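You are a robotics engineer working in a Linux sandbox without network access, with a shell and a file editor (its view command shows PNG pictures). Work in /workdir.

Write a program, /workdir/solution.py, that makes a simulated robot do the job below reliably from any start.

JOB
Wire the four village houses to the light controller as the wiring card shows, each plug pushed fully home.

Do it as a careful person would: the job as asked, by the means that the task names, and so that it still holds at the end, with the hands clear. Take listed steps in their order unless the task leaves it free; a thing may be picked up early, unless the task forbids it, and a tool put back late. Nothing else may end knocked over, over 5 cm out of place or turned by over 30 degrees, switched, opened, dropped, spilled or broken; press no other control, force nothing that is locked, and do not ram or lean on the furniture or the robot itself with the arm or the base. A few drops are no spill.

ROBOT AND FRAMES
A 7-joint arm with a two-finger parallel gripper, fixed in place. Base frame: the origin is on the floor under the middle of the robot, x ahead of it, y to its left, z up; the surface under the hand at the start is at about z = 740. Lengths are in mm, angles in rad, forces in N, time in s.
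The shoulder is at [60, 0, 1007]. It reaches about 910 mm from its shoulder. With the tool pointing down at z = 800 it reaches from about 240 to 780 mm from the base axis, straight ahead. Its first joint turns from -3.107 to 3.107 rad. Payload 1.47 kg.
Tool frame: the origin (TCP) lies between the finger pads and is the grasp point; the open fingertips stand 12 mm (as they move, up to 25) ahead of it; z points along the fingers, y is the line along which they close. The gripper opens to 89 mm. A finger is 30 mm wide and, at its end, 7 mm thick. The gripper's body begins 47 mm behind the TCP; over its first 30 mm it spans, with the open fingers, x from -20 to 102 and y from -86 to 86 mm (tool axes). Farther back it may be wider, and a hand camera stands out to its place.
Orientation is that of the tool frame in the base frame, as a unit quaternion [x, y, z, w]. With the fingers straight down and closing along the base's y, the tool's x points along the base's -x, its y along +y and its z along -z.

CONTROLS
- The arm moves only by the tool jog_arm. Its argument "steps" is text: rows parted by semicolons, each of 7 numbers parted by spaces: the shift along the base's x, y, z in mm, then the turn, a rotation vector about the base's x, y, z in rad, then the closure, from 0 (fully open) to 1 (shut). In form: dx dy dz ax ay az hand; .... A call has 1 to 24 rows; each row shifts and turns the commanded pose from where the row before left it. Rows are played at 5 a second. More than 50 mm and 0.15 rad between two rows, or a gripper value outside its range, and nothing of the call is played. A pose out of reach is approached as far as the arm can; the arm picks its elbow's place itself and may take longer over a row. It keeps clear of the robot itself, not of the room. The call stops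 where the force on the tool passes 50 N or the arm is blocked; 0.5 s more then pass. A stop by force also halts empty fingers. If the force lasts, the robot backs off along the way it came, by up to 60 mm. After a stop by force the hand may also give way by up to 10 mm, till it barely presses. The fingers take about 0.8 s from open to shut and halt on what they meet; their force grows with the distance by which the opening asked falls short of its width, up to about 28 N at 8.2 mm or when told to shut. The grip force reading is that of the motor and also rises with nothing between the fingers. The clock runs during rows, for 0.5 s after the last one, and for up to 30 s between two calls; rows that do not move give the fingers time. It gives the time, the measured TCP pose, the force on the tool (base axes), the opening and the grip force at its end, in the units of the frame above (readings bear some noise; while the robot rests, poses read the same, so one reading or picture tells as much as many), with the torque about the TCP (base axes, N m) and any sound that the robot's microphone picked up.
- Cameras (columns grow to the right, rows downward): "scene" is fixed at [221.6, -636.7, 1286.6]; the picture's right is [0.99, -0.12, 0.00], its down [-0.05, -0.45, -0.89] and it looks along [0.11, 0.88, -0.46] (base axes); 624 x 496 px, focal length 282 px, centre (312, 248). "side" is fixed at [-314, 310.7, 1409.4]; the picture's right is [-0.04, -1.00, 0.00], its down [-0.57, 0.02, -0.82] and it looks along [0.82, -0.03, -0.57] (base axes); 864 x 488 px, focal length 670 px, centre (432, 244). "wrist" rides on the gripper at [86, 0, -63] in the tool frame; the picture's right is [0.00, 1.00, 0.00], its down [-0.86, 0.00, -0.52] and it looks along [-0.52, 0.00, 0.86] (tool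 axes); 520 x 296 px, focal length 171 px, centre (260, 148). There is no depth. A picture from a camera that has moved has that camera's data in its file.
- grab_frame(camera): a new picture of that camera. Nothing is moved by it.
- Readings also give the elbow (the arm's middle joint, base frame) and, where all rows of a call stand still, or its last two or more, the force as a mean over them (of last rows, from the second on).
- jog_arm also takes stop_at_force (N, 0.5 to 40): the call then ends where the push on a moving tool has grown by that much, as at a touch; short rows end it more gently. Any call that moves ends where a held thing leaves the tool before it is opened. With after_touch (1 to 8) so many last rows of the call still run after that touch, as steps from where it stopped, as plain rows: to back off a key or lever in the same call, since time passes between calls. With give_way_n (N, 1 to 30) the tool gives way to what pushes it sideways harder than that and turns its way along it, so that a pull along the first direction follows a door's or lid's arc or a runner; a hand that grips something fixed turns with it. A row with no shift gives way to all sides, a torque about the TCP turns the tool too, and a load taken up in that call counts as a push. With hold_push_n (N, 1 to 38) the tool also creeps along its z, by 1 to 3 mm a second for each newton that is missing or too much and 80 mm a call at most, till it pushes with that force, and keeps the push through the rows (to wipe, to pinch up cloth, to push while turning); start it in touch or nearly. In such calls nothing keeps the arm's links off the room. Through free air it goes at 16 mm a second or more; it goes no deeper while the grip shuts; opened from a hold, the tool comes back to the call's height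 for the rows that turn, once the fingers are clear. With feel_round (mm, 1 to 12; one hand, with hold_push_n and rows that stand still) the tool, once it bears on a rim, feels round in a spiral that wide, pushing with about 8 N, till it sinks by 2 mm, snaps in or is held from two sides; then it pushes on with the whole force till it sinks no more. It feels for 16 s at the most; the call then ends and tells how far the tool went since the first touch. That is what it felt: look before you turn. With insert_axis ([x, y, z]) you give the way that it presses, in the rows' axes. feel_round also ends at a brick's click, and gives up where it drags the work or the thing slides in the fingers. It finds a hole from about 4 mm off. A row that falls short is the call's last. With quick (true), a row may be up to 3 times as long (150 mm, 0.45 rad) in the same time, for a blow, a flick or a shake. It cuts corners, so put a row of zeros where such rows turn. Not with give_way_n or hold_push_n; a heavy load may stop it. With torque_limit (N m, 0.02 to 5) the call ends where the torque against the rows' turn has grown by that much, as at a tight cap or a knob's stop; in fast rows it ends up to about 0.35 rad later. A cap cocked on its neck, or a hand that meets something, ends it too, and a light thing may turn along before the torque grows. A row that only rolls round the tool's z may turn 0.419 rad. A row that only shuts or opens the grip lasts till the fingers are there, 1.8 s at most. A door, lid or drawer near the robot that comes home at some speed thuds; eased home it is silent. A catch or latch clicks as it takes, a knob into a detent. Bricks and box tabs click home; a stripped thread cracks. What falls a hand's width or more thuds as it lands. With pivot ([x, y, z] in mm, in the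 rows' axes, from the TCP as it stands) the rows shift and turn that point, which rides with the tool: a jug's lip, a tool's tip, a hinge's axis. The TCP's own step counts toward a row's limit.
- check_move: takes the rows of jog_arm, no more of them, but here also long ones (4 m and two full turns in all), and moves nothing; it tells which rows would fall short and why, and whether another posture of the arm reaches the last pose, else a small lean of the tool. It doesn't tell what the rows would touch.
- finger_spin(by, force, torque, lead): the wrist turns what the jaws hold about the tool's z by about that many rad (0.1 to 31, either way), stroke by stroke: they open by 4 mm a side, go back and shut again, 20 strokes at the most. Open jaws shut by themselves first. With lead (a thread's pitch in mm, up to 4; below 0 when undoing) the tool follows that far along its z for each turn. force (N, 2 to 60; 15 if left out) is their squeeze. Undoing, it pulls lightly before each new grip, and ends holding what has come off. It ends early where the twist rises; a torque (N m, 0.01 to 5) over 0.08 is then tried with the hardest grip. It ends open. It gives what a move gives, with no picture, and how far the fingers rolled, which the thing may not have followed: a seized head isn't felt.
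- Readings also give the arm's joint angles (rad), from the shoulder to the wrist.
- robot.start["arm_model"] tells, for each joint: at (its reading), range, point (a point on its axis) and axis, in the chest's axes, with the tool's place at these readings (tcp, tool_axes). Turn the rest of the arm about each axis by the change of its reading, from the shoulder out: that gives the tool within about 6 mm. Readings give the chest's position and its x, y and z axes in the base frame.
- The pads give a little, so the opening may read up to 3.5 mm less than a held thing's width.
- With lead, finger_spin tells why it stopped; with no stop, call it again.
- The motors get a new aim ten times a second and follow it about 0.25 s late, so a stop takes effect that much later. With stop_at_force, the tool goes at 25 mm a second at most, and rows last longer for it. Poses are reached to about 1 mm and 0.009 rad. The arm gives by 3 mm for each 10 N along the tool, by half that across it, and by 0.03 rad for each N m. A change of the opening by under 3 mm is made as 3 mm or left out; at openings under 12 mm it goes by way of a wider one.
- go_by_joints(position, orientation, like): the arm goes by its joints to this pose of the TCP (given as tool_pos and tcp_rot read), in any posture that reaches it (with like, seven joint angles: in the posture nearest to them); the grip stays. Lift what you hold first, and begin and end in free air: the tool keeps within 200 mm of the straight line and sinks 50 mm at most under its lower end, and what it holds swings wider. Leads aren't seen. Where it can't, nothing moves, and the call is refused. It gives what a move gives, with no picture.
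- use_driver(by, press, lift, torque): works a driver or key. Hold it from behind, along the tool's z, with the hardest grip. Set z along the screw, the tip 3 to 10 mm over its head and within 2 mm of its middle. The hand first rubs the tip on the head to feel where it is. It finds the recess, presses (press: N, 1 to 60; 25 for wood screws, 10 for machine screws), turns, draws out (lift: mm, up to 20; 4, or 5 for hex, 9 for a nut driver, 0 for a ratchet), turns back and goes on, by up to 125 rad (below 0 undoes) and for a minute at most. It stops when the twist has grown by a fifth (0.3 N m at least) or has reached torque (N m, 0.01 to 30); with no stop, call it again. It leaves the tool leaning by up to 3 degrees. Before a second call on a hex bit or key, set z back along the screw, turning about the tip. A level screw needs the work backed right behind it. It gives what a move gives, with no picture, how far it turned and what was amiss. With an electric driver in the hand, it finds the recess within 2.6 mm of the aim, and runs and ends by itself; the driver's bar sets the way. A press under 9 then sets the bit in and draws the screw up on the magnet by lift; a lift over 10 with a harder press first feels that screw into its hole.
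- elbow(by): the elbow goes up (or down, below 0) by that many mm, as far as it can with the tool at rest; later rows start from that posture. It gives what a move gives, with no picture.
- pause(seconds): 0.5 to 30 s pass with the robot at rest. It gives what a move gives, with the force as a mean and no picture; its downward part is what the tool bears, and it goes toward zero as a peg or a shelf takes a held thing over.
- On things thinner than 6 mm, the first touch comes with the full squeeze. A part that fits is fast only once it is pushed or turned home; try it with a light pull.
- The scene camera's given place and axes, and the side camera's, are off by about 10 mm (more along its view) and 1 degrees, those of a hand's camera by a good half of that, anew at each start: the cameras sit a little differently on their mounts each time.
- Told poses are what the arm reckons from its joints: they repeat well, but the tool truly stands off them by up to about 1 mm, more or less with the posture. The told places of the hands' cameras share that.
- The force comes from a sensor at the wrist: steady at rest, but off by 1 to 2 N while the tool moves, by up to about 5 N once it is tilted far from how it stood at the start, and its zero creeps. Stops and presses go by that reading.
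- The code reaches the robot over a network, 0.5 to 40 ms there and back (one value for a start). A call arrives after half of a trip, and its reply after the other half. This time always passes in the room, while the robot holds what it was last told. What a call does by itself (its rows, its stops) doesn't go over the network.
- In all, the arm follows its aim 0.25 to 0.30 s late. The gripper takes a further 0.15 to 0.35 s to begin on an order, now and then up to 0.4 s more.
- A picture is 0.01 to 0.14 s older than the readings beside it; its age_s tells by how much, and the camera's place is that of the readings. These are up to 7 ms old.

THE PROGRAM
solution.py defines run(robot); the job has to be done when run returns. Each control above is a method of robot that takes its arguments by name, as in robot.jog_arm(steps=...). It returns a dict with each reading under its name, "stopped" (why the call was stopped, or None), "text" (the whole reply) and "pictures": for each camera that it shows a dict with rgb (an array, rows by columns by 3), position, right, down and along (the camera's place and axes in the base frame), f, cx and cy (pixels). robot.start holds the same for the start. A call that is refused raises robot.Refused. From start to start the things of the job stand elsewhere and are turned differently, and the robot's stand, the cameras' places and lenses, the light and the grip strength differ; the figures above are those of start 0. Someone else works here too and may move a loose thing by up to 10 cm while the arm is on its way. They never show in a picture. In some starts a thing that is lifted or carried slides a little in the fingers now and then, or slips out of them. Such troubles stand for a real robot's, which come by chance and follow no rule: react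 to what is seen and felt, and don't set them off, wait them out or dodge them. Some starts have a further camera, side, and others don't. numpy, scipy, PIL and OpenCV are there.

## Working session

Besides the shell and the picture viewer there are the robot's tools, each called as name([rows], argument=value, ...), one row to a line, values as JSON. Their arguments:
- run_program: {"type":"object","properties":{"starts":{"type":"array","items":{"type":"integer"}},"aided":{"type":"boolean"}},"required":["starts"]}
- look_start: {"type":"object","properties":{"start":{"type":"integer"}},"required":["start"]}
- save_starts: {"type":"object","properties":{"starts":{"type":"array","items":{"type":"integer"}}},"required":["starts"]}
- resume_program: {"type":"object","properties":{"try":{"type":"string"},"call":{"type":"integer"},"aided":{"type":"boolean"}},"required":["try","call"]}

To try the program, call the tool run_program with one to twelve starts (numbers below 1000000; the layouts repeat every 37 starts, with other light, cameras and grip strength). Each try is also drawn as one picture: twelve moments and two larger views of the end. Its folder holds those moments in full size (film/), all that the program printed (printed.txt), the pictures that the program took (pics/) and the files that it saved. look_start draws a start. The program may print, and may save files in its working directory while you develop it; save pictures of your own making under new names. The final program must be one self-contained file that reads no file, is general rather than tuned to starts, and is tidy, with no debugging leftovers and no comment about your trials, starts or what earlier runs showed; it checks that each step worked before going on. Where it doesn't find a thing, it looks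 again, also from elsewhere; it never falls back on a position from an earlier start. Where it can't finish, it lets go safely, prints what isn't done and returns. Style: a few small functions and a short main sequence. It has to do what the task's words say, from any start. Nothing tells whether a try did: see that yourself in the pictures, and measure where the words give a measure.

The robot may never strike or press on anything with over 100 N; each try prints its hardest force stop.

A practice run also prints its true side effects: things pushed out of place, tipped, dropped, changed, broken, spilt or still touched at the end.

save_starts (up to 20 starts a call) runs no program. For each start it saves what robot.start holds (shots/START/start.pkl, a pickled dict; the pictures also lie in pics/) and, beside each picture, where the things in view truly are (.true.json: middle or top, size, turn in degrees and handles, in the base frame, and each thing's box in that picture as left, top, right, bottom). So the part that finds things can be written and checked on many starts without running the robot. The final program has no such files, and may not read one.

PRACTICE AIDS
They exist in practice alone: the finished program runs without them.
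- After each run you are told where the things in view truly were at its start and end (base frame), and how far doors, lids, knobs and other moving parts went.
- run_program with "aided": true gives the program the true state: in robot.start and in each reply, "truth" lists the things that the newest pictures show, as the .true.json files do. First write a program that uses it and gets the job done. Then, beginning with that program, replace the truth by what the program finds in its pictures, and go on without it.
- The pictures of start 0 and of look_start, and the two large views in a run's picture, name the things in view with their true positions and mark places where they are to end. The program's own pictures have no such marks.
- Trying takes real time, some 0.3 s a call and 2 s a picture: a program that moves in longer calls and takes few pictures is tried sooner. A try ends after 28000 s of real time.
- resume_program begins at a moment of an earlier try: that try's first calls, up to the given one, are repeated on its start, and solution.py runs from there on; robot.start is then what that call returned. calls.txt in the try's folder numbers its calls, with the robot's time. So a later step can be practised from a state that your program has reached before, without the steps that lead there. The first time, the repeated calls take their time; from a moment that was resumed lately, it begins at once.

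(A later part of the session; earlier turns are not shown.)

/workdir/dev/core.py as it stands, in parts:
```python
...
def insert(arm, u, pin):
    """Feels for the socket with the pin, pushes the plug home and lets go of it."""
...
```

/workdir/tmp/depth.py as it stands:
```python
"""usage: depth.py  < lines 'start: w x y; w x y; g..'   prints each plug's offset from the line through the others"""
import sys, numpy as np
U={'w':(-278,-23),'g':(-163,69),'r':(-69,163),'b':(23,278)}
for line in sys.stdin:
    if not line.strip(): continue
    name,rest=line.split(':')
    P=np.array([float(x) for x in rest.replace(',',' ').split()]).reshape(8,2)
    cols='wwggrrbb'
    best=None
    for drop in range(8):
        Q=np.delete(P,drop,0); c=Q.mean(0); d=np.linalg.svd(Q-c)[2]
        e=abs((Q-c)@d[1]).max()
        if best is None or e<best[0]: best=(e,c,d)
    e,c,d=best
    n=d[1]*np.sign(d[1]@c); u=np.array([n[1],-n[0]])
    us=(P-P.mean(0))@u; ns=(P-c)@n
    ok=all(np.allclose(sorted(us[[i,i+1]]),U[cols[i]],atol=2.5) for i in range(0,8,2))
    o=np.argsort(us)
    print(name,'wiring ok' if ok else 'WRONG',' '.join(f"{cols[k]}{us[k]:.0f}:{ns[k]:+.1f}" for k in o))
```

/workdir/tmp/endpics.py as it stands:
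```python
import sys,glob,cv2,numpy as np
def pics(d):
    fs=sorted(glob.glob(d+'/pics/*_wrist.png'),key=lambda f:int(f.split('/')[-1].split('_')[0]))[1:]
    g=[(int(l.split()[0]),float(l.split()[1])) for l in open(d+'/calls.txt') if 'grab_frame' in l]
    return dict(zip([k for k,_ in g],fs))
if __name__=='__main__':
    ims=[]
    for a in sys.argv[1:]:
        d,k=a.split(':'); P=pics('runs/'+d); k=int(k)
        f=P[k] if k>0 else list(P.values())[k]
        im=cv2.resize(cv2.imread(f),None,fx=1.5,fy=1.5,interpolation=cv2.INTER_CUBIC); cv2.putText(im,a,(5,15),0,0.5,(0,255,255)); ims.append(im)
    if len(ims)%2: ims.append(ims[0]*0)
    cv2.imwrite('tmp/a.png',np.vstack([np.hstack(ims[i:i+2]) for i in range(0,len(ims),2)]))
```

```bash
cd /workdir && python3 tmp/depth.py <<'E'
140: 207 527 -48 527 299 527 67 526 393 527 161 527 253 526 508 527
177: 207 526 -48 527 67 526 299 527 393 526 161 527 253 527 508 527
184: 527 -57 527 198 527 83 527 -149 527 -243 527 -11 527 -103 527 -358
182: 519 438 338 619 420 537 584 373 650 307 486 471 551 406 731 226
148: 483 403 303 583 384 502 548 338 615 271 451 435 516 370 696 190
180: 374 513 554 332 455 431 619 267 686 201 521 365 587 300 767 119
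179: 519 297 338 477 420 396 584 232 650 165 486 329 551 264 732 84
181: 483 403 303 583 384 502 548 338 615 271 451 435 516 370 696 190
183: 519 297 338 477 584 232 420 396 650 165 486 329 551 264 732 84
149: 554 403 374 583 455 502 619 338 686 271 521 435 587 370 767 190
161: 588 365 409 548 490 467 654 303 721 236 557 399 622 335 802 155
159: 554 403 374 583 455 502 619 338 686 271 522 435 587 370 767 190
E
grep -E "^(STUCK|TEST|GO|PULL|turn by|snags True)" runs/026_start140/log.txt | cut -c1-120 | head -70; grep -A60 "^seats" runs/026_start161/log.txt | tail -75 | cut -c1-230 | head -60
```

```text
140 wiring ok w-278:+0.8 g-163:-0.4 r-69:+0.5 w-23:+0.4 b23:-0.7 g69:+0.2 r163:+0.1 b278:-0.1
177 wiring ok w-278:+0.4 g-163:-0.6 r-69:+0.4 w-23:-0.6 b23:+0.4 g69:+0.4 r163:-0.6 b278:+0.4
184 wiring ok w-278:+0.0 g-163:+0.0 r-69:+0.0 w-23:+0.0 b23:+0.0 g69:+0.0 r163:+0.0 b278:+0.0
182 wiring ok w-278:+0.0 g-162:+0.0 r-69:+0.0 w-22:+0.0 b23:+0.0 g69:-0.0 r163:-0.0 b277:-0.0
148 wiring ok w-278:-0.0 g-163:+0.0 r-69:+0.0 w-23:+0.0 b23:-0.0 g69:+0.0 r163:+0.0 b278:-0.0
180 wiring ok w-278:+0.4 g-163:-0.3 r-70:-0.3 w-23:-0.3 b23:+0.4 g69:-0.3 r163:+0.4 b278:-0.4
179 wiring ok w-278:-0.4 g-163:+0.3 r-69:-0.4 w-23:+0.3 b23:-0.4 g69:+0.3 r163:-0.4 b278:+0.3
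181 wiring ok w-278:-0.0 g-163:+0.0 r-69:+0.0 w-23:+0.0 b23:-0.0 g69:+0.0 r163:+0.0 b278:-0.0
183 wiring ok w-278:-0.4 g-163:+0.3 r-69:-0.4 w-23:+0.3 b23:-0.4 g69:+0.3 r163:-0.4 b278:+0.3
149 wiring ok w-278:+0.0 g-163:+0.0 r-69:-0.7 w-23:+0.0 b23:-0.0 g69:-0.0 r163:-0.0 b278:-0.0
161 wiring ok w-278:+0.2 g-164:+0.1 r-68:-0.6 w-22:-2.7 b23:+0.1 g68:+0.1 r163:+0.1 b278:+0.0
159 wiring ok w-278:+0.0 g-163:+0.0 r-69:+0.0 w-23:+0.0 b23:+0.0 g69:-0.0 r163:-0.0 b278:-0.0
GO white [-131.2 -281.1    6.4] -23.00
turn by -4.56
GO white [ -77.9 -259.3    6.4] -278.00
turn by 2.69
GO blue [ 65.9 -58.3   6.4] 23.00
turn by -1.30
PULL blue True [62.8 -5.6] [105.7 -39.8  27. ] 2.48 52 [ 280. -135.]
GO blue [280.3 -35.3   6.4] 278.00
turn by -0.14
PULL green True [ 174.9 -203.1] [ 245.6 -209.3   27. ] 3.05 68 [ 340. -195.]
GO green [ 192.9 -265.5    6.4] -163.00
turn by 4.77
STUCK green a place is out of reach [-163.6 -116.    95.6] [ 0.2 -0.4  0.3] 13.30 475.90
GO green [-191.6 -151.6    6.4] -163.00
turn by 0.08
STUCK green a place is out of reach [-162.7 -116.4   95.6] [-0.2 -0.5 -0.2] 13.90 590.90
PULL green True [ 262.5 -100. ] [ 133.8 -170.7   27. ] 3.03 156 [   0. -180.]
GO red [  16.8 -127.1    6.4] -69.00
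turn by 2.24
PULL red False [   3.6 -161.4] [ -72.8 -121.    27. ] 6.02 84 [-160. -180.]
GO red [ -89.4 -205.7    6.4] 163.00
turn by -4.22
GO green [-300.9 -191.7    6.4] -163.00
STUCK green a place is out of reach [-298.6 -199.1   46.5] [ 0.1 -0.4  1.1] 21.70 962.20
PULL green True [-299.4 -189.8] [-245.5 -224.1   27. ] 3.59 80 [-160. -255.]
GO green [ 126.5 -205.1    6.4] -163.00
STUCK green something lies under the fingers [ 116.9 -203.2   29.6] [ 0.  -0.6  1.6] 21.70 1142.10
GO green [-223.2 -235.7    6.4] -163.00
turn by 5.71
STUCK green a place is out of reach [-160.4 -115.4   96.5] [ 0.2 -0.6  0.8] 13.90 1249.80
GO green [ 127.4 -203.2    6.4] -163.00
STUCK green something lies under the fingers [ 116.9 -202.8   29.1] [ 0.2 -0.9  2. ] 22.30 1355.50
GO green [ -97.9 -225.2    6.4] -163.00
turn by -5.01
STUCK green a move was stopped [-162.9  -27.5   62.9] [ 0.7 -0.3  1.1] 13.60 1471.60
GO green [-184.5 -114.2    6.4] 69.00
STUCK green the plug is not where it was [-176.1 -107.3  105.4] [ 0.1 -0.3  1.1] 22.30 1570.30
GO green [ 119.4 -203.6    6.4] -163.00
turn by -4.29
STUCK green a move was stopped [-163.   -22.5   62.4] [ 0.1 -0.2  0.5] 12.70 1693.90
TEST -163.00 -15
STUCK green the hand did not get there [-162.3 -109.   106. ] [ 0.5 -1.   1. ] 21.70 1765.20
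GO green [-142.4  -95.4    6.4] -163.00
STUCK green something lies under the fingers [-137.5  -87.2   35.7] [-0.   1.1  3.5] 21.70 1822.00
TEST -163.00 -16
STUCK green the hand did not get there [-162.7 -107.3  106.3] [ 1.1 -0.3  1.3] 21.70 1894.40
PULL green True [-140.7  -95.2] [ -81.8 -119.2   27. ] 3.50 132 [ -20. -255.]
STUCK green something lies under the fingers [ -81.7 -118.6   31. ] [ 0.5 -0.6  3.7] 22.00 1952.00
TEST -163.00 -16
GO green [-139.8  -96.9    6.4] 69.00
STUCK green something lies under the fingers [-134.2  -88.4   34.9] [-0.4  2.   3.9] 22.90 2113.20
PULL green True [-140.5 -112.2] [ -80.8 -122.1   27. ] 3.46 164 [  40. -225.]
STUCK green something lies under the fingers [ -80.4 -121.6   31.2] [ 0.3 -0.2  3.2] 22.00 2214.70
GO green [-137.2  -97.6    6.4] 69.00
STUCK green something lies under the fingers [-132.1  -88.8   35.8] [-0.6  1.8  3.7] 22.30 2312.70
PULL green True [-136.7  -99.1] [-88.8 -98.5  27. ] -0.38 84 [-280. -165.]
STUCK green a move was stopped [-163.7 -123.    79.3] [ 1.5  4.2 -1.4] 2.50 2417.50
GO green [-154.  -123.8    6.4] 69.00
turn by -1.93
STUCK white the hand did not get there [-274.9 -135.5  105.9] [ 0.7 -0.3  1.3] 22.00 2589.10
STUCK green the hand did not get there [-163.2  -36.8  105.6] [ 0.5 -0.3  1.1] 22.00 2601.10
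STUCK blue something lies under the fingers [ 22.9 -24.8  67.3] [ 1.8 -0.3  2.6] 22.00 2695.40
close 022_close g(-23,-254,-151|0.90)
gripped 12.90 [-0.1 -0.3  0. ] [ 0.3 -0.6  0.2] 28.10
turn by -2.07
inhand - 13.20 [1.203, 0.529, -0.405, 1.887, 0.314, 0.661, 2.972]
  push -33.09 [-0.2 -0.2 -0.2] 0.12 
  push -31.25 [ 0.3 -2.  -0.8] 0.12 
  push -29.06 [ 0.5 -5.2 -0.1] 0.12 
  push -27.85 [ 0.1 -8.9  1.5] 0.12 
  push -26.09 [  0.2 -14.6   3.3] 0.12 
  push -23.82 [  0.6 -13.1   2.1] 0.12 
  push -22.06 [  0.3 -15.6   1.6] 0.12 SNAP
outcome in 0 0
  push -21.84 [  0.4 -20.4   3.1] 0.12 
seatplan 023_seatplan []
seats [((-278.0, 'white'), np.int64(-12)), ((-163.0, 'green'), np.int64(-14)), ((-69.0, 'red'), np.int64(-14)), ((-23.0, 'white'), np.int64(-17)), ((23.0, 'blue'), np.int64(-15)), ((69.0, 'green'), np.int64(-15)), ((163.0, 'red'),
PRESS 278.00 -12
gripped 12.90 [ 0.3 -0.1 -0.1] [ 1.8 -0.6  0.4] 28.00
  push -24.92 [-1.8 -6.3  2.2] 0.12 
  push -24.85 [-2.6 -9.1  3. ] 0.12 
  push -24.71 [ -3.4 -14.    3.1] 0.12 
  push -24.71 [ -3.8 -15.8   2.5] 0.12 
  push -24.57 [ -3.2 -17.7   1.6] 0.12 
  push -24.50 [ -3.  -20.6   2.1] 0.12 
PRESS 163.00 -15
gripped 13.20 [ 0.5 -0.7  0.2] [ 1.3 -0.4  0.2] 27.80
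  push -26.54 [-1.2 -5.7  2.3] 0.12 
  push -26.32 [ -3.1 -10.6   2.6] 0.12 
  push -26.25 [ -2.4 -13.3   1.9] 0.12 
  push -26.18 [ -2.2 -16.4   2.6] 0.12 
  push -25.97 [ -2.9 -20.8   2.6] 0.12 
PRESS 69.00 -15
gripped 12.90 [0.6 0.1 0. ] [ 0.4 -0.6 -0.1] 27.70
  push -25.93 [-0.5 -3.2  1.5] 0.12 
  push -25.79 [-1.8 -8.   2.2] 0.12 
  push -25.72 [ -2.3 -11.    3.1] 0.12 
  push -25.58 [ -2.4 -16.3   3.3] 0.12 
  push -25.44 [ -2.1 -18.4   2.7] 0.12 
  push -25.01 [ -2.6 -23.6   4.1] 0.12 
PRESS 23.00 -15
gripped 12.90 [ 0.6 -0.7  0.3] [ 0.3 -0.8 -0.1] 27.90
  push -26.59 [-1.1 -5.7  2.3] 0.12 
  push -26.44 [-1.1 -7.8  1.5] 0.12 
  push -26.16 [ -2.4 -13.6   3.2] 0.12 
  push -26.09 [ -1.9 -17.    2.9] 0.12 
  push -25.81 [ -2.7 -20.9   3.5] 0.12 
TEST -23.00 -17
gripped 13.50 [0.3 0.1 0.2] [ 0.1 -1.2 -0.2] 27.30
inhand - 13.50 [1.356, 0.78, -0.923, 1.778, 0.838, 0.885, 2.421]
  push -33.74 [ 0.3 -2.7  1.6] 0.12 
  push -32.40 [-0.6 -6.2  3. ] 0.12 
  push -31.20 [-0.7 -9.4  2.9] 0.12 
  push -30.21 [ -1.4 -14.9   3.5] 0.12 
  push -29.50 [ -1.3 -18.9   3.4] 0.12 
  push -27.88 [ -0.9 -21.4   2.5] 0.12 
  push -27.10 [ -2.3 -26.9   4.3] 0.12 
  push -26.53 [ -0.1 -19.   -0.6] 0.19 SNAP
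outcome in 0 0
  push -26.46 [ -1.3 -25.1   2.3] 0.19 
PRESS -69.00 -14
gripped 13.20 [ 0.3 -0.6  0.8] [ 2.  -1.2  0.3] 28.20
```

```bash
cd /workdir && grep -v "^plan\|^close\|^seatplan\|^snags" runs/026_start161/log.txt | awk '/^GO white/{f=1} /^GO (red|green|blue)/{f=0} f' | cut -c1-170 | head -90; python3 tmp/endpics.py 026_start161:-2 026_start161:-1; ls runs/026_start161/film | tail -3
```

```text
GO white [-170.  -176.4    6.4] -278.00
gripped 12.90 [0.9 0.6 0.8] [ 0.1 -0.1 -0.1] 27.50
turn by 1.93
inhand - 12.90 [0.431, 0.674, 0.698, 1.775, -0.63, 0.799, -2.501]
  push -32.49 [0. 0. 0.] 0.12 
  push -29.52 [-0.  -0.1 -0.1] 0.12 
  push -27.48 [ 2.7 -4.5  1.3] 0.12 
  push -26.70 [ 2.2 -7.4  1.5] 0.12 
  push -25.21 [  2.9 -11.    3.2] 0.12 
  push -24.29 [  2.8 -15.8   3.8] 0.12 
  push -20.83 [  1.2 -13.    1.1] 0.12 SNAP
outcome in 0 0
  push -19.98 [  1.3 -16.9   2.2] 0.12 
  push -19.91 [  0.9 -19.    1.4] 0.12 
  push -19.77 [  1.8 -24.3   3.6] 0.12 
GO white [-185.9 -218.     6.4] -23.00
gripped 12.90 [0.3 0.4 0.8] [ 0.1 -0.3 -0.2] 27.90
turn by 1.84
inhand - 12.90 [-0.063, 0.682, 0.747, 1.801, -0.607, 0.778, -2.96]
  push -33.18 [-0.3 -0.3  0.1] 0.12 
  push -31.41 [ 1.1 -2.1  0.1] 0.12 
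  push -29.43 [ 0.4 -5.9  1. ] 0.12 
  push -27.59 [  0.  -11.2   2.5] 0.12 
  push -26.74 [ -0.3 -14.6   4. ] 0.12 
  push -25.12 [ -0.5 -17.7   4.3] 0.12 
  push -24.41 [ -0.8 -22.3   3.9] 0.12 
  push -25.26 [ -0.1 -19.4   2.8] 0.19 
  push -25.19 [ -0.2 -25.    4. ] 0.19 
  push -25.47 [  0.1 -22.3   3.2] 0.26 
  push -25.90 [ -0.2 -20.5   2.1] 0.33 
  push -25.90 [  0.1 -28.1   4.5] 0.33 
  push -26.11 [ -0.1 -27.1   4.5] 0.40 
  push -20.17 [ -0.3 -23.9  -2.5] 0.12 
  push -20.03 [ -0.9 -29.4  -0.4] 0.12 
  push -19.81 [ -1.2 -39.    4.5] 0.12 
outcome jammed 0 0
STUCK white the plug did not go into its socket [-23.2 -40.9  63.9] [ 0.1 -0.2 -0.2] 12.90 535.90
seats [((-278.0, 'white'), np.int64(-13)), ((-163.0, 'green'), None), ((-69.0, 'red'), np.int64(-14)), ((-23.0, 'white'), None), ((23.0, 'blue'), np.int64(-14)), ((69.0, 
 278.00 -13
 163.00 -14
 69.00 None
 23.00 -14
 -23.00 None
 -69.00 -14
 -163.00 None
 -278.00 -13
GO white [ -20.  -125.2    6.4] -23.00
gripped 12.90 [0.6 0.3 0.3] [-0.  -0.3 -0.1] 28.10
turn by -5.67
inhand - 12.90 [0.71, 0.531, -0.143, 1.833, 0.155, 0.668, 2.822]
  push -32.05 [-0.2 -0.2 -0.3] 0.12 
  push -30.56 [-0.3 -2.5 -0.6] 0.12 
  push -28.44 [-1.  -7.6  3. ] 0.12 
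  push -27.59 [ -0.6 -10.7   2.9] 0.12 
  push -26.53 [ -1.  -14.9   3.1] 0.12 
  push -24.98 [ -1.5 -17.5   3.2] 0.12 
  push -24.27 [ -1.7 -22.7   5.5] 0.12 
  push -25.19 [ -0.3 -19.9   2.4] 0.19 
  push -23.49 [ -1.  -23.8   3.8] 0.19 SNAP
outcome in 0 0
  push -23.14 [ -0.7 -26.7   4.1] 0.19 
09_777s.png
10_907s.png
11_1013s.png
```

View /workdir/tmp/a.png

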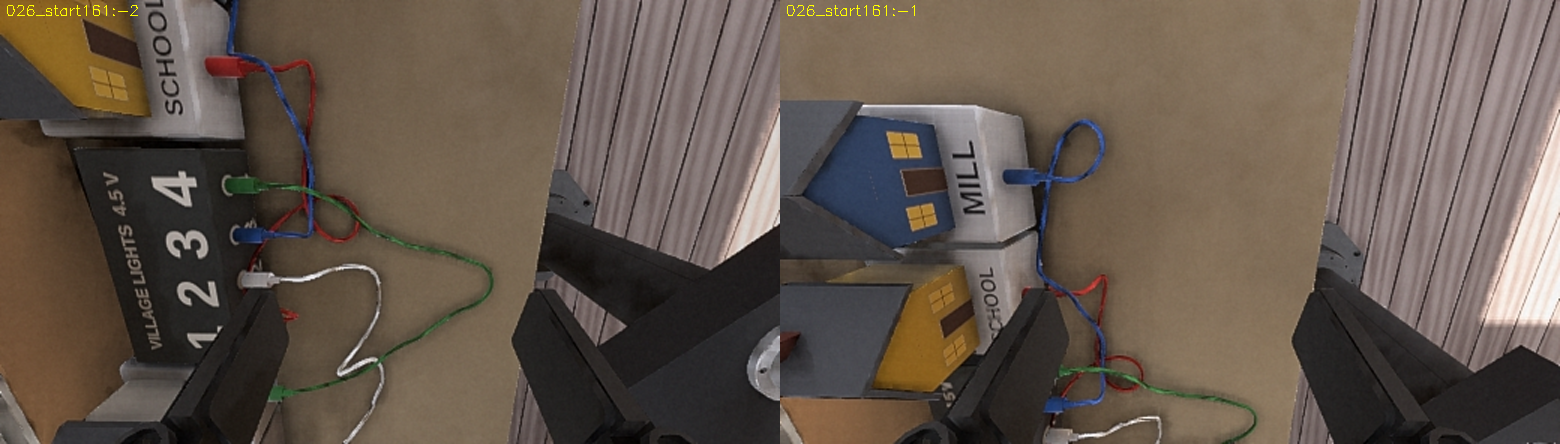

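```bash
cd /workdir && ls runs/026_start161/pics | grep -c wrist.png; grep -c grab_frame runs/026_start161/calls.txt; ls runs/026_start161/*.png | tr '\n' ' ' | sed 's#runs/026_start161/##g'; python3 - <<'E'
import sys,cv2,numpy as np
sys.path.insert(0,'tmp')
from endpics import pics
P=pics('runs/026_start161'); ks=list(P); print(ks[-16:], P[ks[-1]])
f=cv2.imread('runs/026_start161/film.png'); 
e=cv2.resize(f[620:980,640:1280],None,fx=2.2,fy=2.2,interpolation=cv2.INTER_CUBIC)
a=cv2.resize(cv2.imread(P[ks[-2]])[130:250,110:250],None,fx=4,fy=4,interpolation=cv2.INTER_CUBIC)
s=cv2.resize(cv2.imread('runs/026_start161/023_seatplan.png')[:120,210:440],None,fx=3.6,fy=4,interpolation=cv2.INTER_NEAREST)
r=np.hstack([a,s]); r=cv2.copyMakeBorder(r,0,0,0,max(0,e.shape[1]-r.shape[1]),0)[:,:e.shape[1]]
cv2.imwrite('tmp/a.png',np.vstack([r,e]))
E
```

```text
71
70
001_card.png 002_plan.png 003_close.png 004_plan.png 005_plan.png 006_close.png 007_plan.png 008_plan.png 009_close.png 010_plan.png 011_close.png 012_plan.png 013_close.png 014_plan.png 015_close.png 016_seatplan.png 017_plan.png 018_close.png 019_plan.png 020_close.png 021_plan.png 022_close.png 023_seatplan.png 024_plan.png film.png [363, 365, 367, 370, 394, 396, 398, 400, 403, 427, 431, 435, 584, 587, 590, 593] runs/026_start161/pics/647_wrist.png
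```

View /workdir/tmp/a.png

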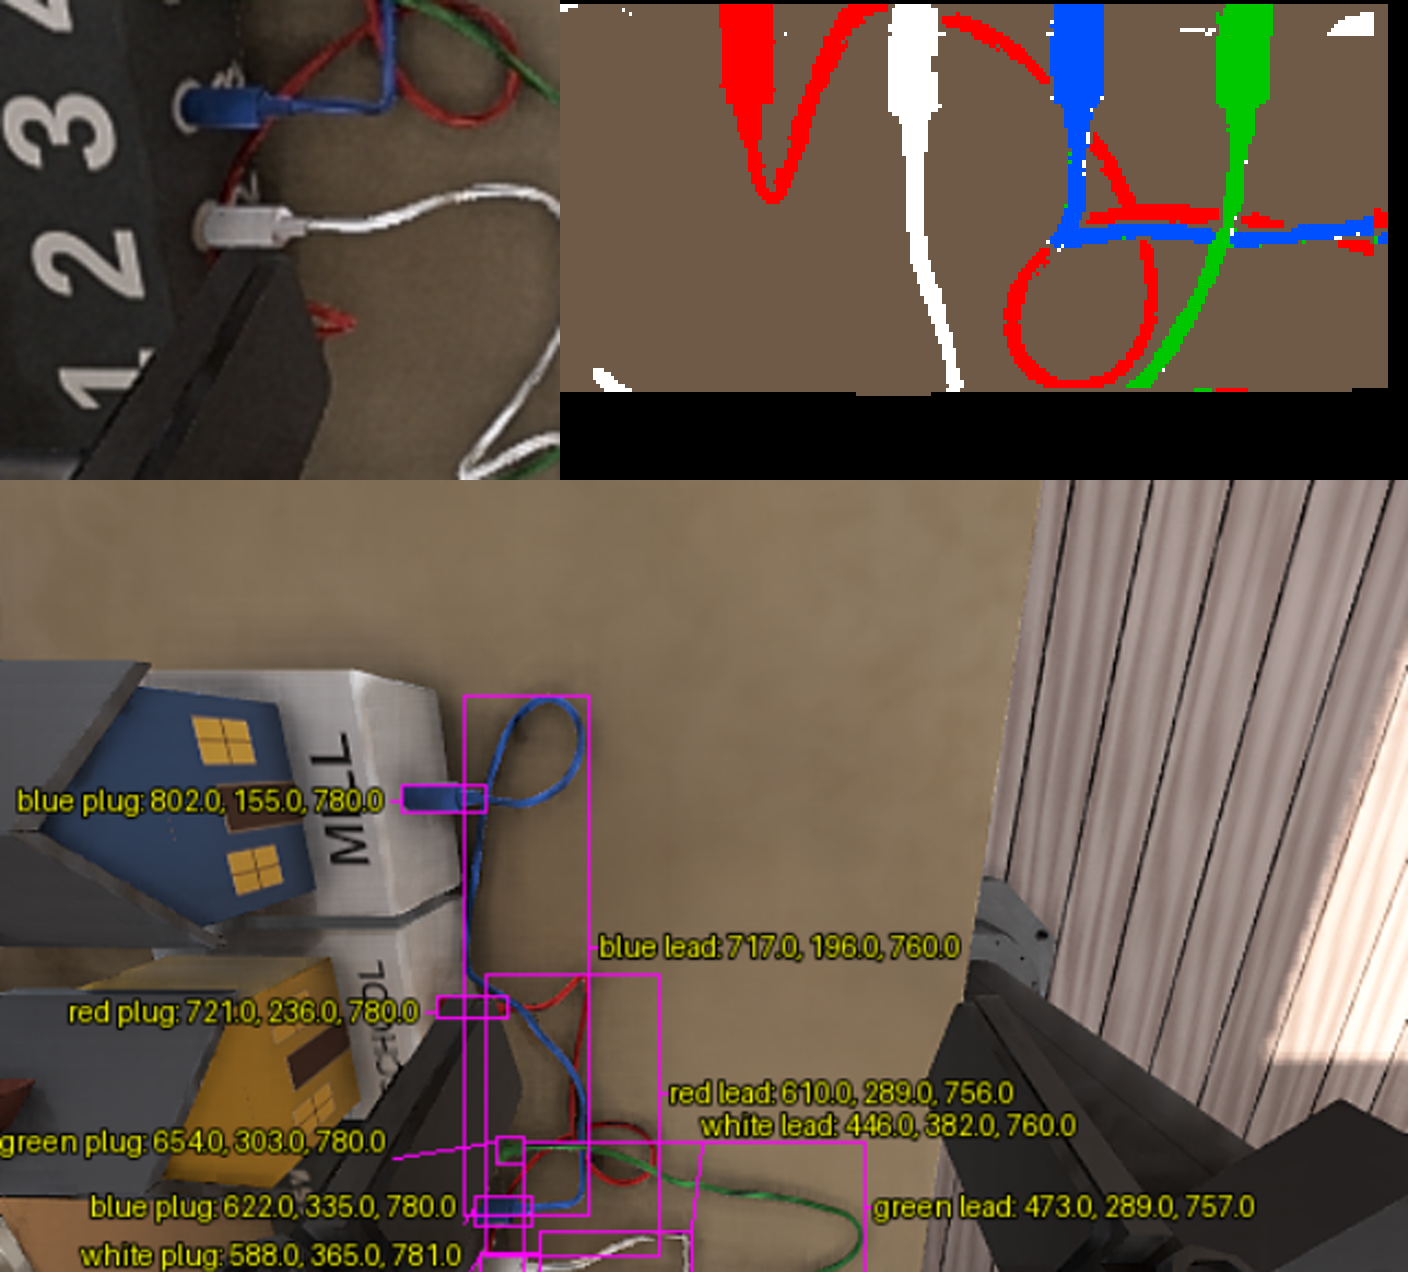

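```bash
cd /workdir; ls; ls dev tmp; wc -l dev/p*.py; tail -40 runs/026_start161/log.txt | cut -c1-220
```

```text
dev
dev_v016
dev_v017
dev_v018
dev_v020
mk.sh
old
pics
runs
shots
solution.py
start0
tmp
dev:
__pycache__
core.py
lab.py
p1_head.py
p2_arm.py
p3_eye.py
p4_map.py
p5_work.py
p8_log.py
p9_data.py
rec.py
wrapper.py
x1.py
x2.py
x3.py
x4.py
x5.py

tmp:
a.png
assemble.py
b.png
ba0.py
c1.py
c2.py
calls.py
card.py
card2.py
cards.pkl
closeview.py
depth.py
ds.pkl
ds.py
e1.py
e2.py
endpics.py
ev.py
fin.py
fin2.py
fin3.py
final.py
find.py
full.py
geo.py
held.py
hook.py
iktest.py
inh.pkl
inh.py
judge.py
kin.py
lg.sh
mont.py
mont2.py
ov.py
pl.py
plans.py
plug.py
pull.py
reach.py
replay.py
row.py
row2.py
row3.py
row4.py
rowerr.py
rows.pkl
seq.py
show.py
side.png
side_0.png
side_12.png
side_18.png
side_24.png
side_30.png
side_36.png
side_6.png
sideb_12.png
sideb_25.png
single.py
solution_v021.py
sub.py
touch.py
tr.py
v1.py
v2.py
v3.py
v4.py
wrist.png
x0.pkl
   97 dev/p1_head.py
  132 dev/p2_arm.py
  239 dev/p3_eye.py
  140 dev/p4_map.py
  396 dev/p5_work.py
   27 dev/p8_log.py
   17 dev/p9_data.py
 1048 total
  push -26.09 [ -1.9 -17.    2.9] 0.12 
  push -25.81 [ -2.7 -20.9   3.5] 0.12 
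TEST -23.00 -17
gripped 13.50 [0.3 0.1 0.2] [ 0.1 -1.2 -0.2] 27.30
inhand - 13.50 [1.356, 0.78, -0.923, 1.778, 0.838, 0.885, 2.421]
  push -33.74 [ 0.3 -2.7  1.6] 0.12 
  push -32.40 [-0.6 -6.2  3. ] 0.12 
  push -31.20 [-0.7 -9.4  2.9] 0.12 
  push -30.21 [ -1.4 -14.9   3.5] 0.12 
  push -29.50 [ -1.3 -18.9   3.4] 0.12 
  push -27.88 [ -0.9 -21.4   2.5] 0.12 
  push -27.10 [ -2.3 -26.9   4.3] 0.12 
  push -26.53 [ -0.1 -19.   -0.6] 0.19 SNAP
outcome in 0 0
  push -26.46 [ -1.3 -25.1   2.3] 0.19 
PRESS -69.00 -14
gripped 13.20 [ 0.3 -0.6  0.8] [ 2.  -1.2  0.3] 28.20
  push -25.56 [ 0.6 -5.7  2.8] 0.12 
  push -25.42 [ -0.1 -11.5   4.9] 0.12 
  push -25.42 [ -0.7 -14.5   3.1] 0.12 
  push -25.28 [ -0.6 -18.2   4.8] 0.12 
  push -25.14 [ -1.1 -22.8   3.6] 0.12 
HOOKED [-67.3 -25.   84.7] [ 0.6 -0.6 -0.3]
PRESS -163.00 -14
gripped 13.20 [ 0.3 -0.7  0.1] [ 1.6 -1.1 -0.1] 28.10
  push -25.52 [ 0.9 -6.3  2. ] 0.12 
  push -25.31 [  0.9 -11.7   3.1] 0.12 
  push -25.31 [  0.  -16.2   4.6] 0.12 
  push -25.17 [  0.3 -17.3   2.7] 0.12 
  push -24.81 [ -0.1 -23.3   4.7] 0.12 
PRESS -278.00 -12
gripped 12.90 [ 0.4 -0.4  0.2] [ 2.7 -1.1 -0.2] 27.60
  push -25.28 [ 1.8 -6.1  2.5] 0.12 
  push -25.21 [ 1.  -9.7  2.7] 0.12 
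  push -25.07 [  1.4 -16.3   4.8] 0.12 
  push -24.86 [  2.  -17.6   2.9] 0.12 
  push -24.79 [  1.3 -20.6   3. ] 0.12 
snags False
plan 024_plan []
home {278.0: 'blue', 163.0: 'red', 69.0: 'green', 23.0: 'blue', -23.0: 'white', -69.0: 'red', -163.0: 'green', -278.0: 'white'}
```

```bash
cd /workdir; cat dev/p1_head.py dev/p2_arm.py
```

```text
"""Wire the village houses to the light controller as the wiring card shows.

Places are in the row's frame (mm): its origin is on the table under the middle of the controller's
face, u runs along the row to the right, n into the row (the leads lie at n < 0), h is up.
A heading is the direction in the (u, n) plane in which a held plug's pin points.
"""
from collections import namedtuple
from itertools import permutations

import cv2
import numpy as np
from scipy.optimize import least_squares
from scipy.spatial.transform import Rotation

U, N, UP = np.eye(3)
TABLE_Z = 740.0

# The village
HOUSES = {"red": -278.0, "white": -163.0, "yellow": 163.0, "blue": 278.0}   # by their colours on the card
OUTLETS = {1: -69.0, 2: -23.0, 3: 23.0, 4: 69.0}
SOCKET_NAMES = dict(zip(["barn", "church", "school", "mill"] + [f"outlet {number}" for number in OUTLETS],
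                        [*HOUSES.values(), *OUTLETS.values()]))
SOCKETS = sorted(SOCKET_NAMES.values())
SOCKET_H = 40.5
EDGE_N = -310.0      # the table's front edge
ROW_BOXES = [((-336, 0, 0), (336, 140, 62)), ((-105, 0, 0), (105, 140, 67)), ((-336, 28, 0), (-105, 140, 155)),
             ((105, 28, 0), (336, 140, 155)), ((-180, 28, 0), (-146, 65, 226))]

# The leads
COLOURS = ("blue", "red", "white", "green")
PLUG_H = 6.4         # height of a lying plug's axis
PIN = 20.0           # from a plug's middle to the tip of its pin
CABLE = 520.0
PLUG_SCORE = 0.66    # a plug in plain view matches the outline at least this well
SEATED = -13.0       # n of the middle of a plug that is home

# The hand
LEAN = 0.12          # leans the hand's body away from the roofs
TIPS_Z = 24.5        # from the TCP to the nearly shut fingertips
GRIP_H = 27.0        # the TCP's height with the leaning fingertips just clear of the table
GRIP_BACK = 11.0     # the TCP stands this far behind a held plug's middle
FINGER_FRONT = np.array([-15.0, 0.0, TIPS_Z])   # the fingertips' foremost edge, in the tool's axes
PLUG_OPENING = 22.0
TUG = 7.0            # a carried lead that pulls this hard (N) has snagged
LANE_N, LANE_H = -135.0, 105.0   # from here outward and upward the hand can turn freely
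FULL_OPENING = 88.9

# The arm
SHOULDER = np.array([60.0, 0.0, 1007.0])
STRETCH = 642.0      # from the shoulder to the wrist, just short of a straight arm
WRIST = (76, 247)    # how far the wrist stands off the tool's axis, and behind the TCP
MAX_WINDING = 3.4    # the last joint's range, with what a swing of the elbow adds


class Stuck(Exception):
    """A step did not work out; the hand has to be freed and the table looked at again."""


def unit(angle):
    return np.array([np.cos(angle), np.sin(angle), 0.0])


def angle_of(vector):
    return np.arctan2(vector[1], vector[0])


def wrap(angle):
    return (angle + np.pi) % (2 * np.pi) - np.pi


def turn(rotvec):
    return cv2.Rodrigues(np.asarray(rotvec, float))[0]


def turn_between(a, b):
    return Rotation.from_matrix(b @ a.T).as_rotvec()


def attitude(heading, lean=0.0, roll=0.0):
    """Tool axes with the fingers down, the camera behind the heading, the tips leaning ahead and rolled to its left."""
    return turn(UP * heading) @ turn(U * roll) @ turn(-N * lean) * [-1, 1, -1]


def lattice(us, ns, hs):
    return np.array([(u, n, h) for u in us for n in ns for h in hs], float)


def placed(points, poses):
    """Points (ahead, aside, up) as they lie for each of the poses (u, n, heading)."""
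    cos, sin, (x, y, z) = np.cos(poses[:, 2:]), np.sin(poses[:, 2:]), points.T
    return np.stack(np.broadcast_arrays(poses[:, :1] + cos * x - sin * y, poses[:, 1:2] + sin * x + cos * y, z), -1)


def row_frame(pose):
    """Origin and axes of the row's frame in the base frame, from its x, y and yaw."""
    return np.array([pose[0], pose[1], TABLE_Z]), turn(UP * pose[2])


# ---------------------------------------------------------------- moving the arm

class Arm:
    """Moves the tool to poses given in the row's frame and keeps the newest readings."""

    def __init__(self, robot):
        self.robot, self.reply = robot, robot.start
        self.origin, self.axes = row_frame([0, 0, 0])
        self.aim, self.opening = self.base_pose(), FULL_OPENING
        self.lowest = np.inf   # the lowest height reached so far: that of the table, as the arm reckons it
        self.wary = False      # a cable may hang on a finger, so that even the empty hand has to feel its way

    def base_pose(self):
        return np.array(self.reply["tool_pos"]), Rotation.from_quat(self.reply["tcp_rot"]).as_matrix()

    p = property(lambda self: (self.base_pose()[0] - self.origin) @ self.axes)
    rot = property(lambda self: self.axes.T @ self.base_pose()[1])
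    target = property(lambda self: (self.aim[0] - self.origin) @ self.axes)
    shoulder = property(lambda self: (SHOULDER - self.origin) @ self.axes)
    heading = property(lambda self: self.angles()[0])
    up = property(lambda self: -attitude(*self.angles() * [1, 0, 1])[:, 2])   # upward along the fingers' faces
    force = property(lambda self: np.array(self.reply["ft_force"]) @ self.axes)
    width = property(lambda self: self.reply["grip_width"])

    def angles(self):
        """The commanded heading, lean and roll."""
        heading, roll, pitch = Rotation.from_matrix(self.axes.T @ self.aim[1] * [-1, 1, -1]).as_euler("ZXY")
        return np.array([heading, -pitch, roll])

    def reaches(self, p, rot):
        x, y, z = (self.shoulder - p) @ rot
        return np.hypot(np.hypot(x, y) - WRIST[0], z + WRIST[1]) < STRETCH

    def winding(self, p, heading):
        """The last joint's angle for a pose with the elbow up, not wrapped."""
        return angle_of(p - self.shoulder) - heading - np.pi

    def headings(self, p, heading):
        """The ways to turn to a heading at a place that the last joint allows, the shortest first."""
        now, joint = self.winding(self.target, self.heading), self.reply["joint angles"][6]
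        offset = joint + wrap(now - joint) - now
        ways = self.heading + wrap(heading - self.heading) + 2 * np.pi * np.array([0, -1, 1])
        return sorted((way for way in ways if abs(self.winding(p, way) + offset) <= MAX_WINDING),
                      key=lambda way: abs(way - self.heading))

    def jog(self, rows, **options):
        closure = 1 - self.opening / FULL_OPENING
        steps = ";".join(" ".join(f"{value:.5f}" for value in [*row, closure]) for row in rows)
        self.reply = self.robot.jog_arm(steps=steps, **options)
        self.lowest = min(self.lowest, self.p[2])

    def rest(self):
        self.jog(np.zeros((3, 6)))

    def grip(self, opening):
        self.opening = opening
        self.rest()

    def line(self, p, heading=None, lean=None, roll=None, step=45.0, **options):
        """Goes straight to a pose; angles left out stay. Returns False if the move was stopped or fell short."""
        start = np.r_[self.target, self.angles()]
        goal = np.r_[p, [old if new is None else new for old, new in zip(start[3:], (heading, lean, roll))]]
        count = int(max(np.linalg.norm((goal - start)[:3]) / step, np.linalg.norm((goal - start)[3:]) / 0.13)) + 1
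        poses = [self.aim] + [(self.origin + self.axes @ pose[:3], self.axes @ attitude(*pose[3:]))
                              for pose in np.linspace(start, goal, count + 1)[1:]]
        rows = np.array([np.r_[b[0] - a[0], turn_between(a[1], b[1])] for a, b in zip(poses, poses[1:])])
        parts = (np.linalg.norm(rows[:, 3:], axis=1) / 0.145).astype(int) + 1
        rows = (rows / parts[:, None]).repeat(parts, 0)
        for done in range(0, len(rows), 24):
            self.jog(rows[done:done + 24], **options)
            if self.reply["stopped"] or "out of reach" in self.reply["text"]:
                self.aim = self.base_pose()
                return False
        self.aim = poses[-1]
        return True

    def move(self, *pose, **options):
        if not self.line(*pose, **options):
            raise Stuck("a move was stopped" if self.reply["stopped"] else "a place is out of reach")

    def settle(self, p, heading, lean, roll):
        """Goes to a pose near by in free air and corrects what the readings show to be off."""
        for _ in range(4):
            self.move(p, self.heading + wrap(heading - self.heading), lean, roll)
            askew = np.linalg.norm(turn_between(self.rot, attitude(heading, lean, roll)))
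            if np.linalg.norm(self.p - p) < 0.5 and askew < 0.012:
                break
            self.aim = self.base_pose()

    def feel(self, *pose):
        return self.line(*pose, **({"stop_at_force": TUG} if self.wary else {}))

    def to_lane(self):
        """Rises, then draws back from the row."""
        if self.target[2] < LANE_H - 1:
            self.line(np.r_[self.target[:2], LANE_H], stop_at_force=TUG)
        if self.target[1] > LANE_N + 1:
            self.feel(lane(self.target))

    def travel(self, p, heading, lean, roll=0.0, later=None):
        """Takes the empty hand to a place above the leads, turning only where it is clear of the row.
        Of two ways round it takes the one that suits a later place and heading."""
        self.to_lane()
        ways = self.headings(p, heading)
        if later:
            ways.sort(key=lambda way: min(abs(way - end) for end in self.headings(*later)))
        return self.feel(lane(p), ways[0], lean, roll) and (np.allclose(lane(p), p) or self.feel(p))

    def unwind(self):
        """Brings the elbow back up if it has drifted aside, so that no joint runs into its end."""
        drift = abs(self.reply["joint angles"][2])
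        if drift > 1.3:
            self.travel(np.array([np.clip(self.target[0], -100, 100), -190, 280]), self.side_heading(), 0.0)
            p, rot = self.aim
            like = [angle_of(p - SHOULDER), -0.2, 0, 2.1, 0, 1.2, wrap(self.winding(self.target, self.heading))]
            try:
                self.reply = self.robot.go_by_joints(position=p.tolist(), like=like,
                                                     orientation=Rotation.from_matrix(rot).as_quat().tolist())
            except self.robot.Refused:
                return
        elif drift > 0.3:
            self.reply = self.robot.elbow(by=300)
        self.aim = self.base_pose()

    def side_heading(self):
        """The nearer heading along the row."""
        return np.pi if self.reply["joint angles"][6] > 0 else 0.0


def lane(p):
    return np.array([p[0], min(p[1], LANE_N), max(p[2], LANE_H)])
```

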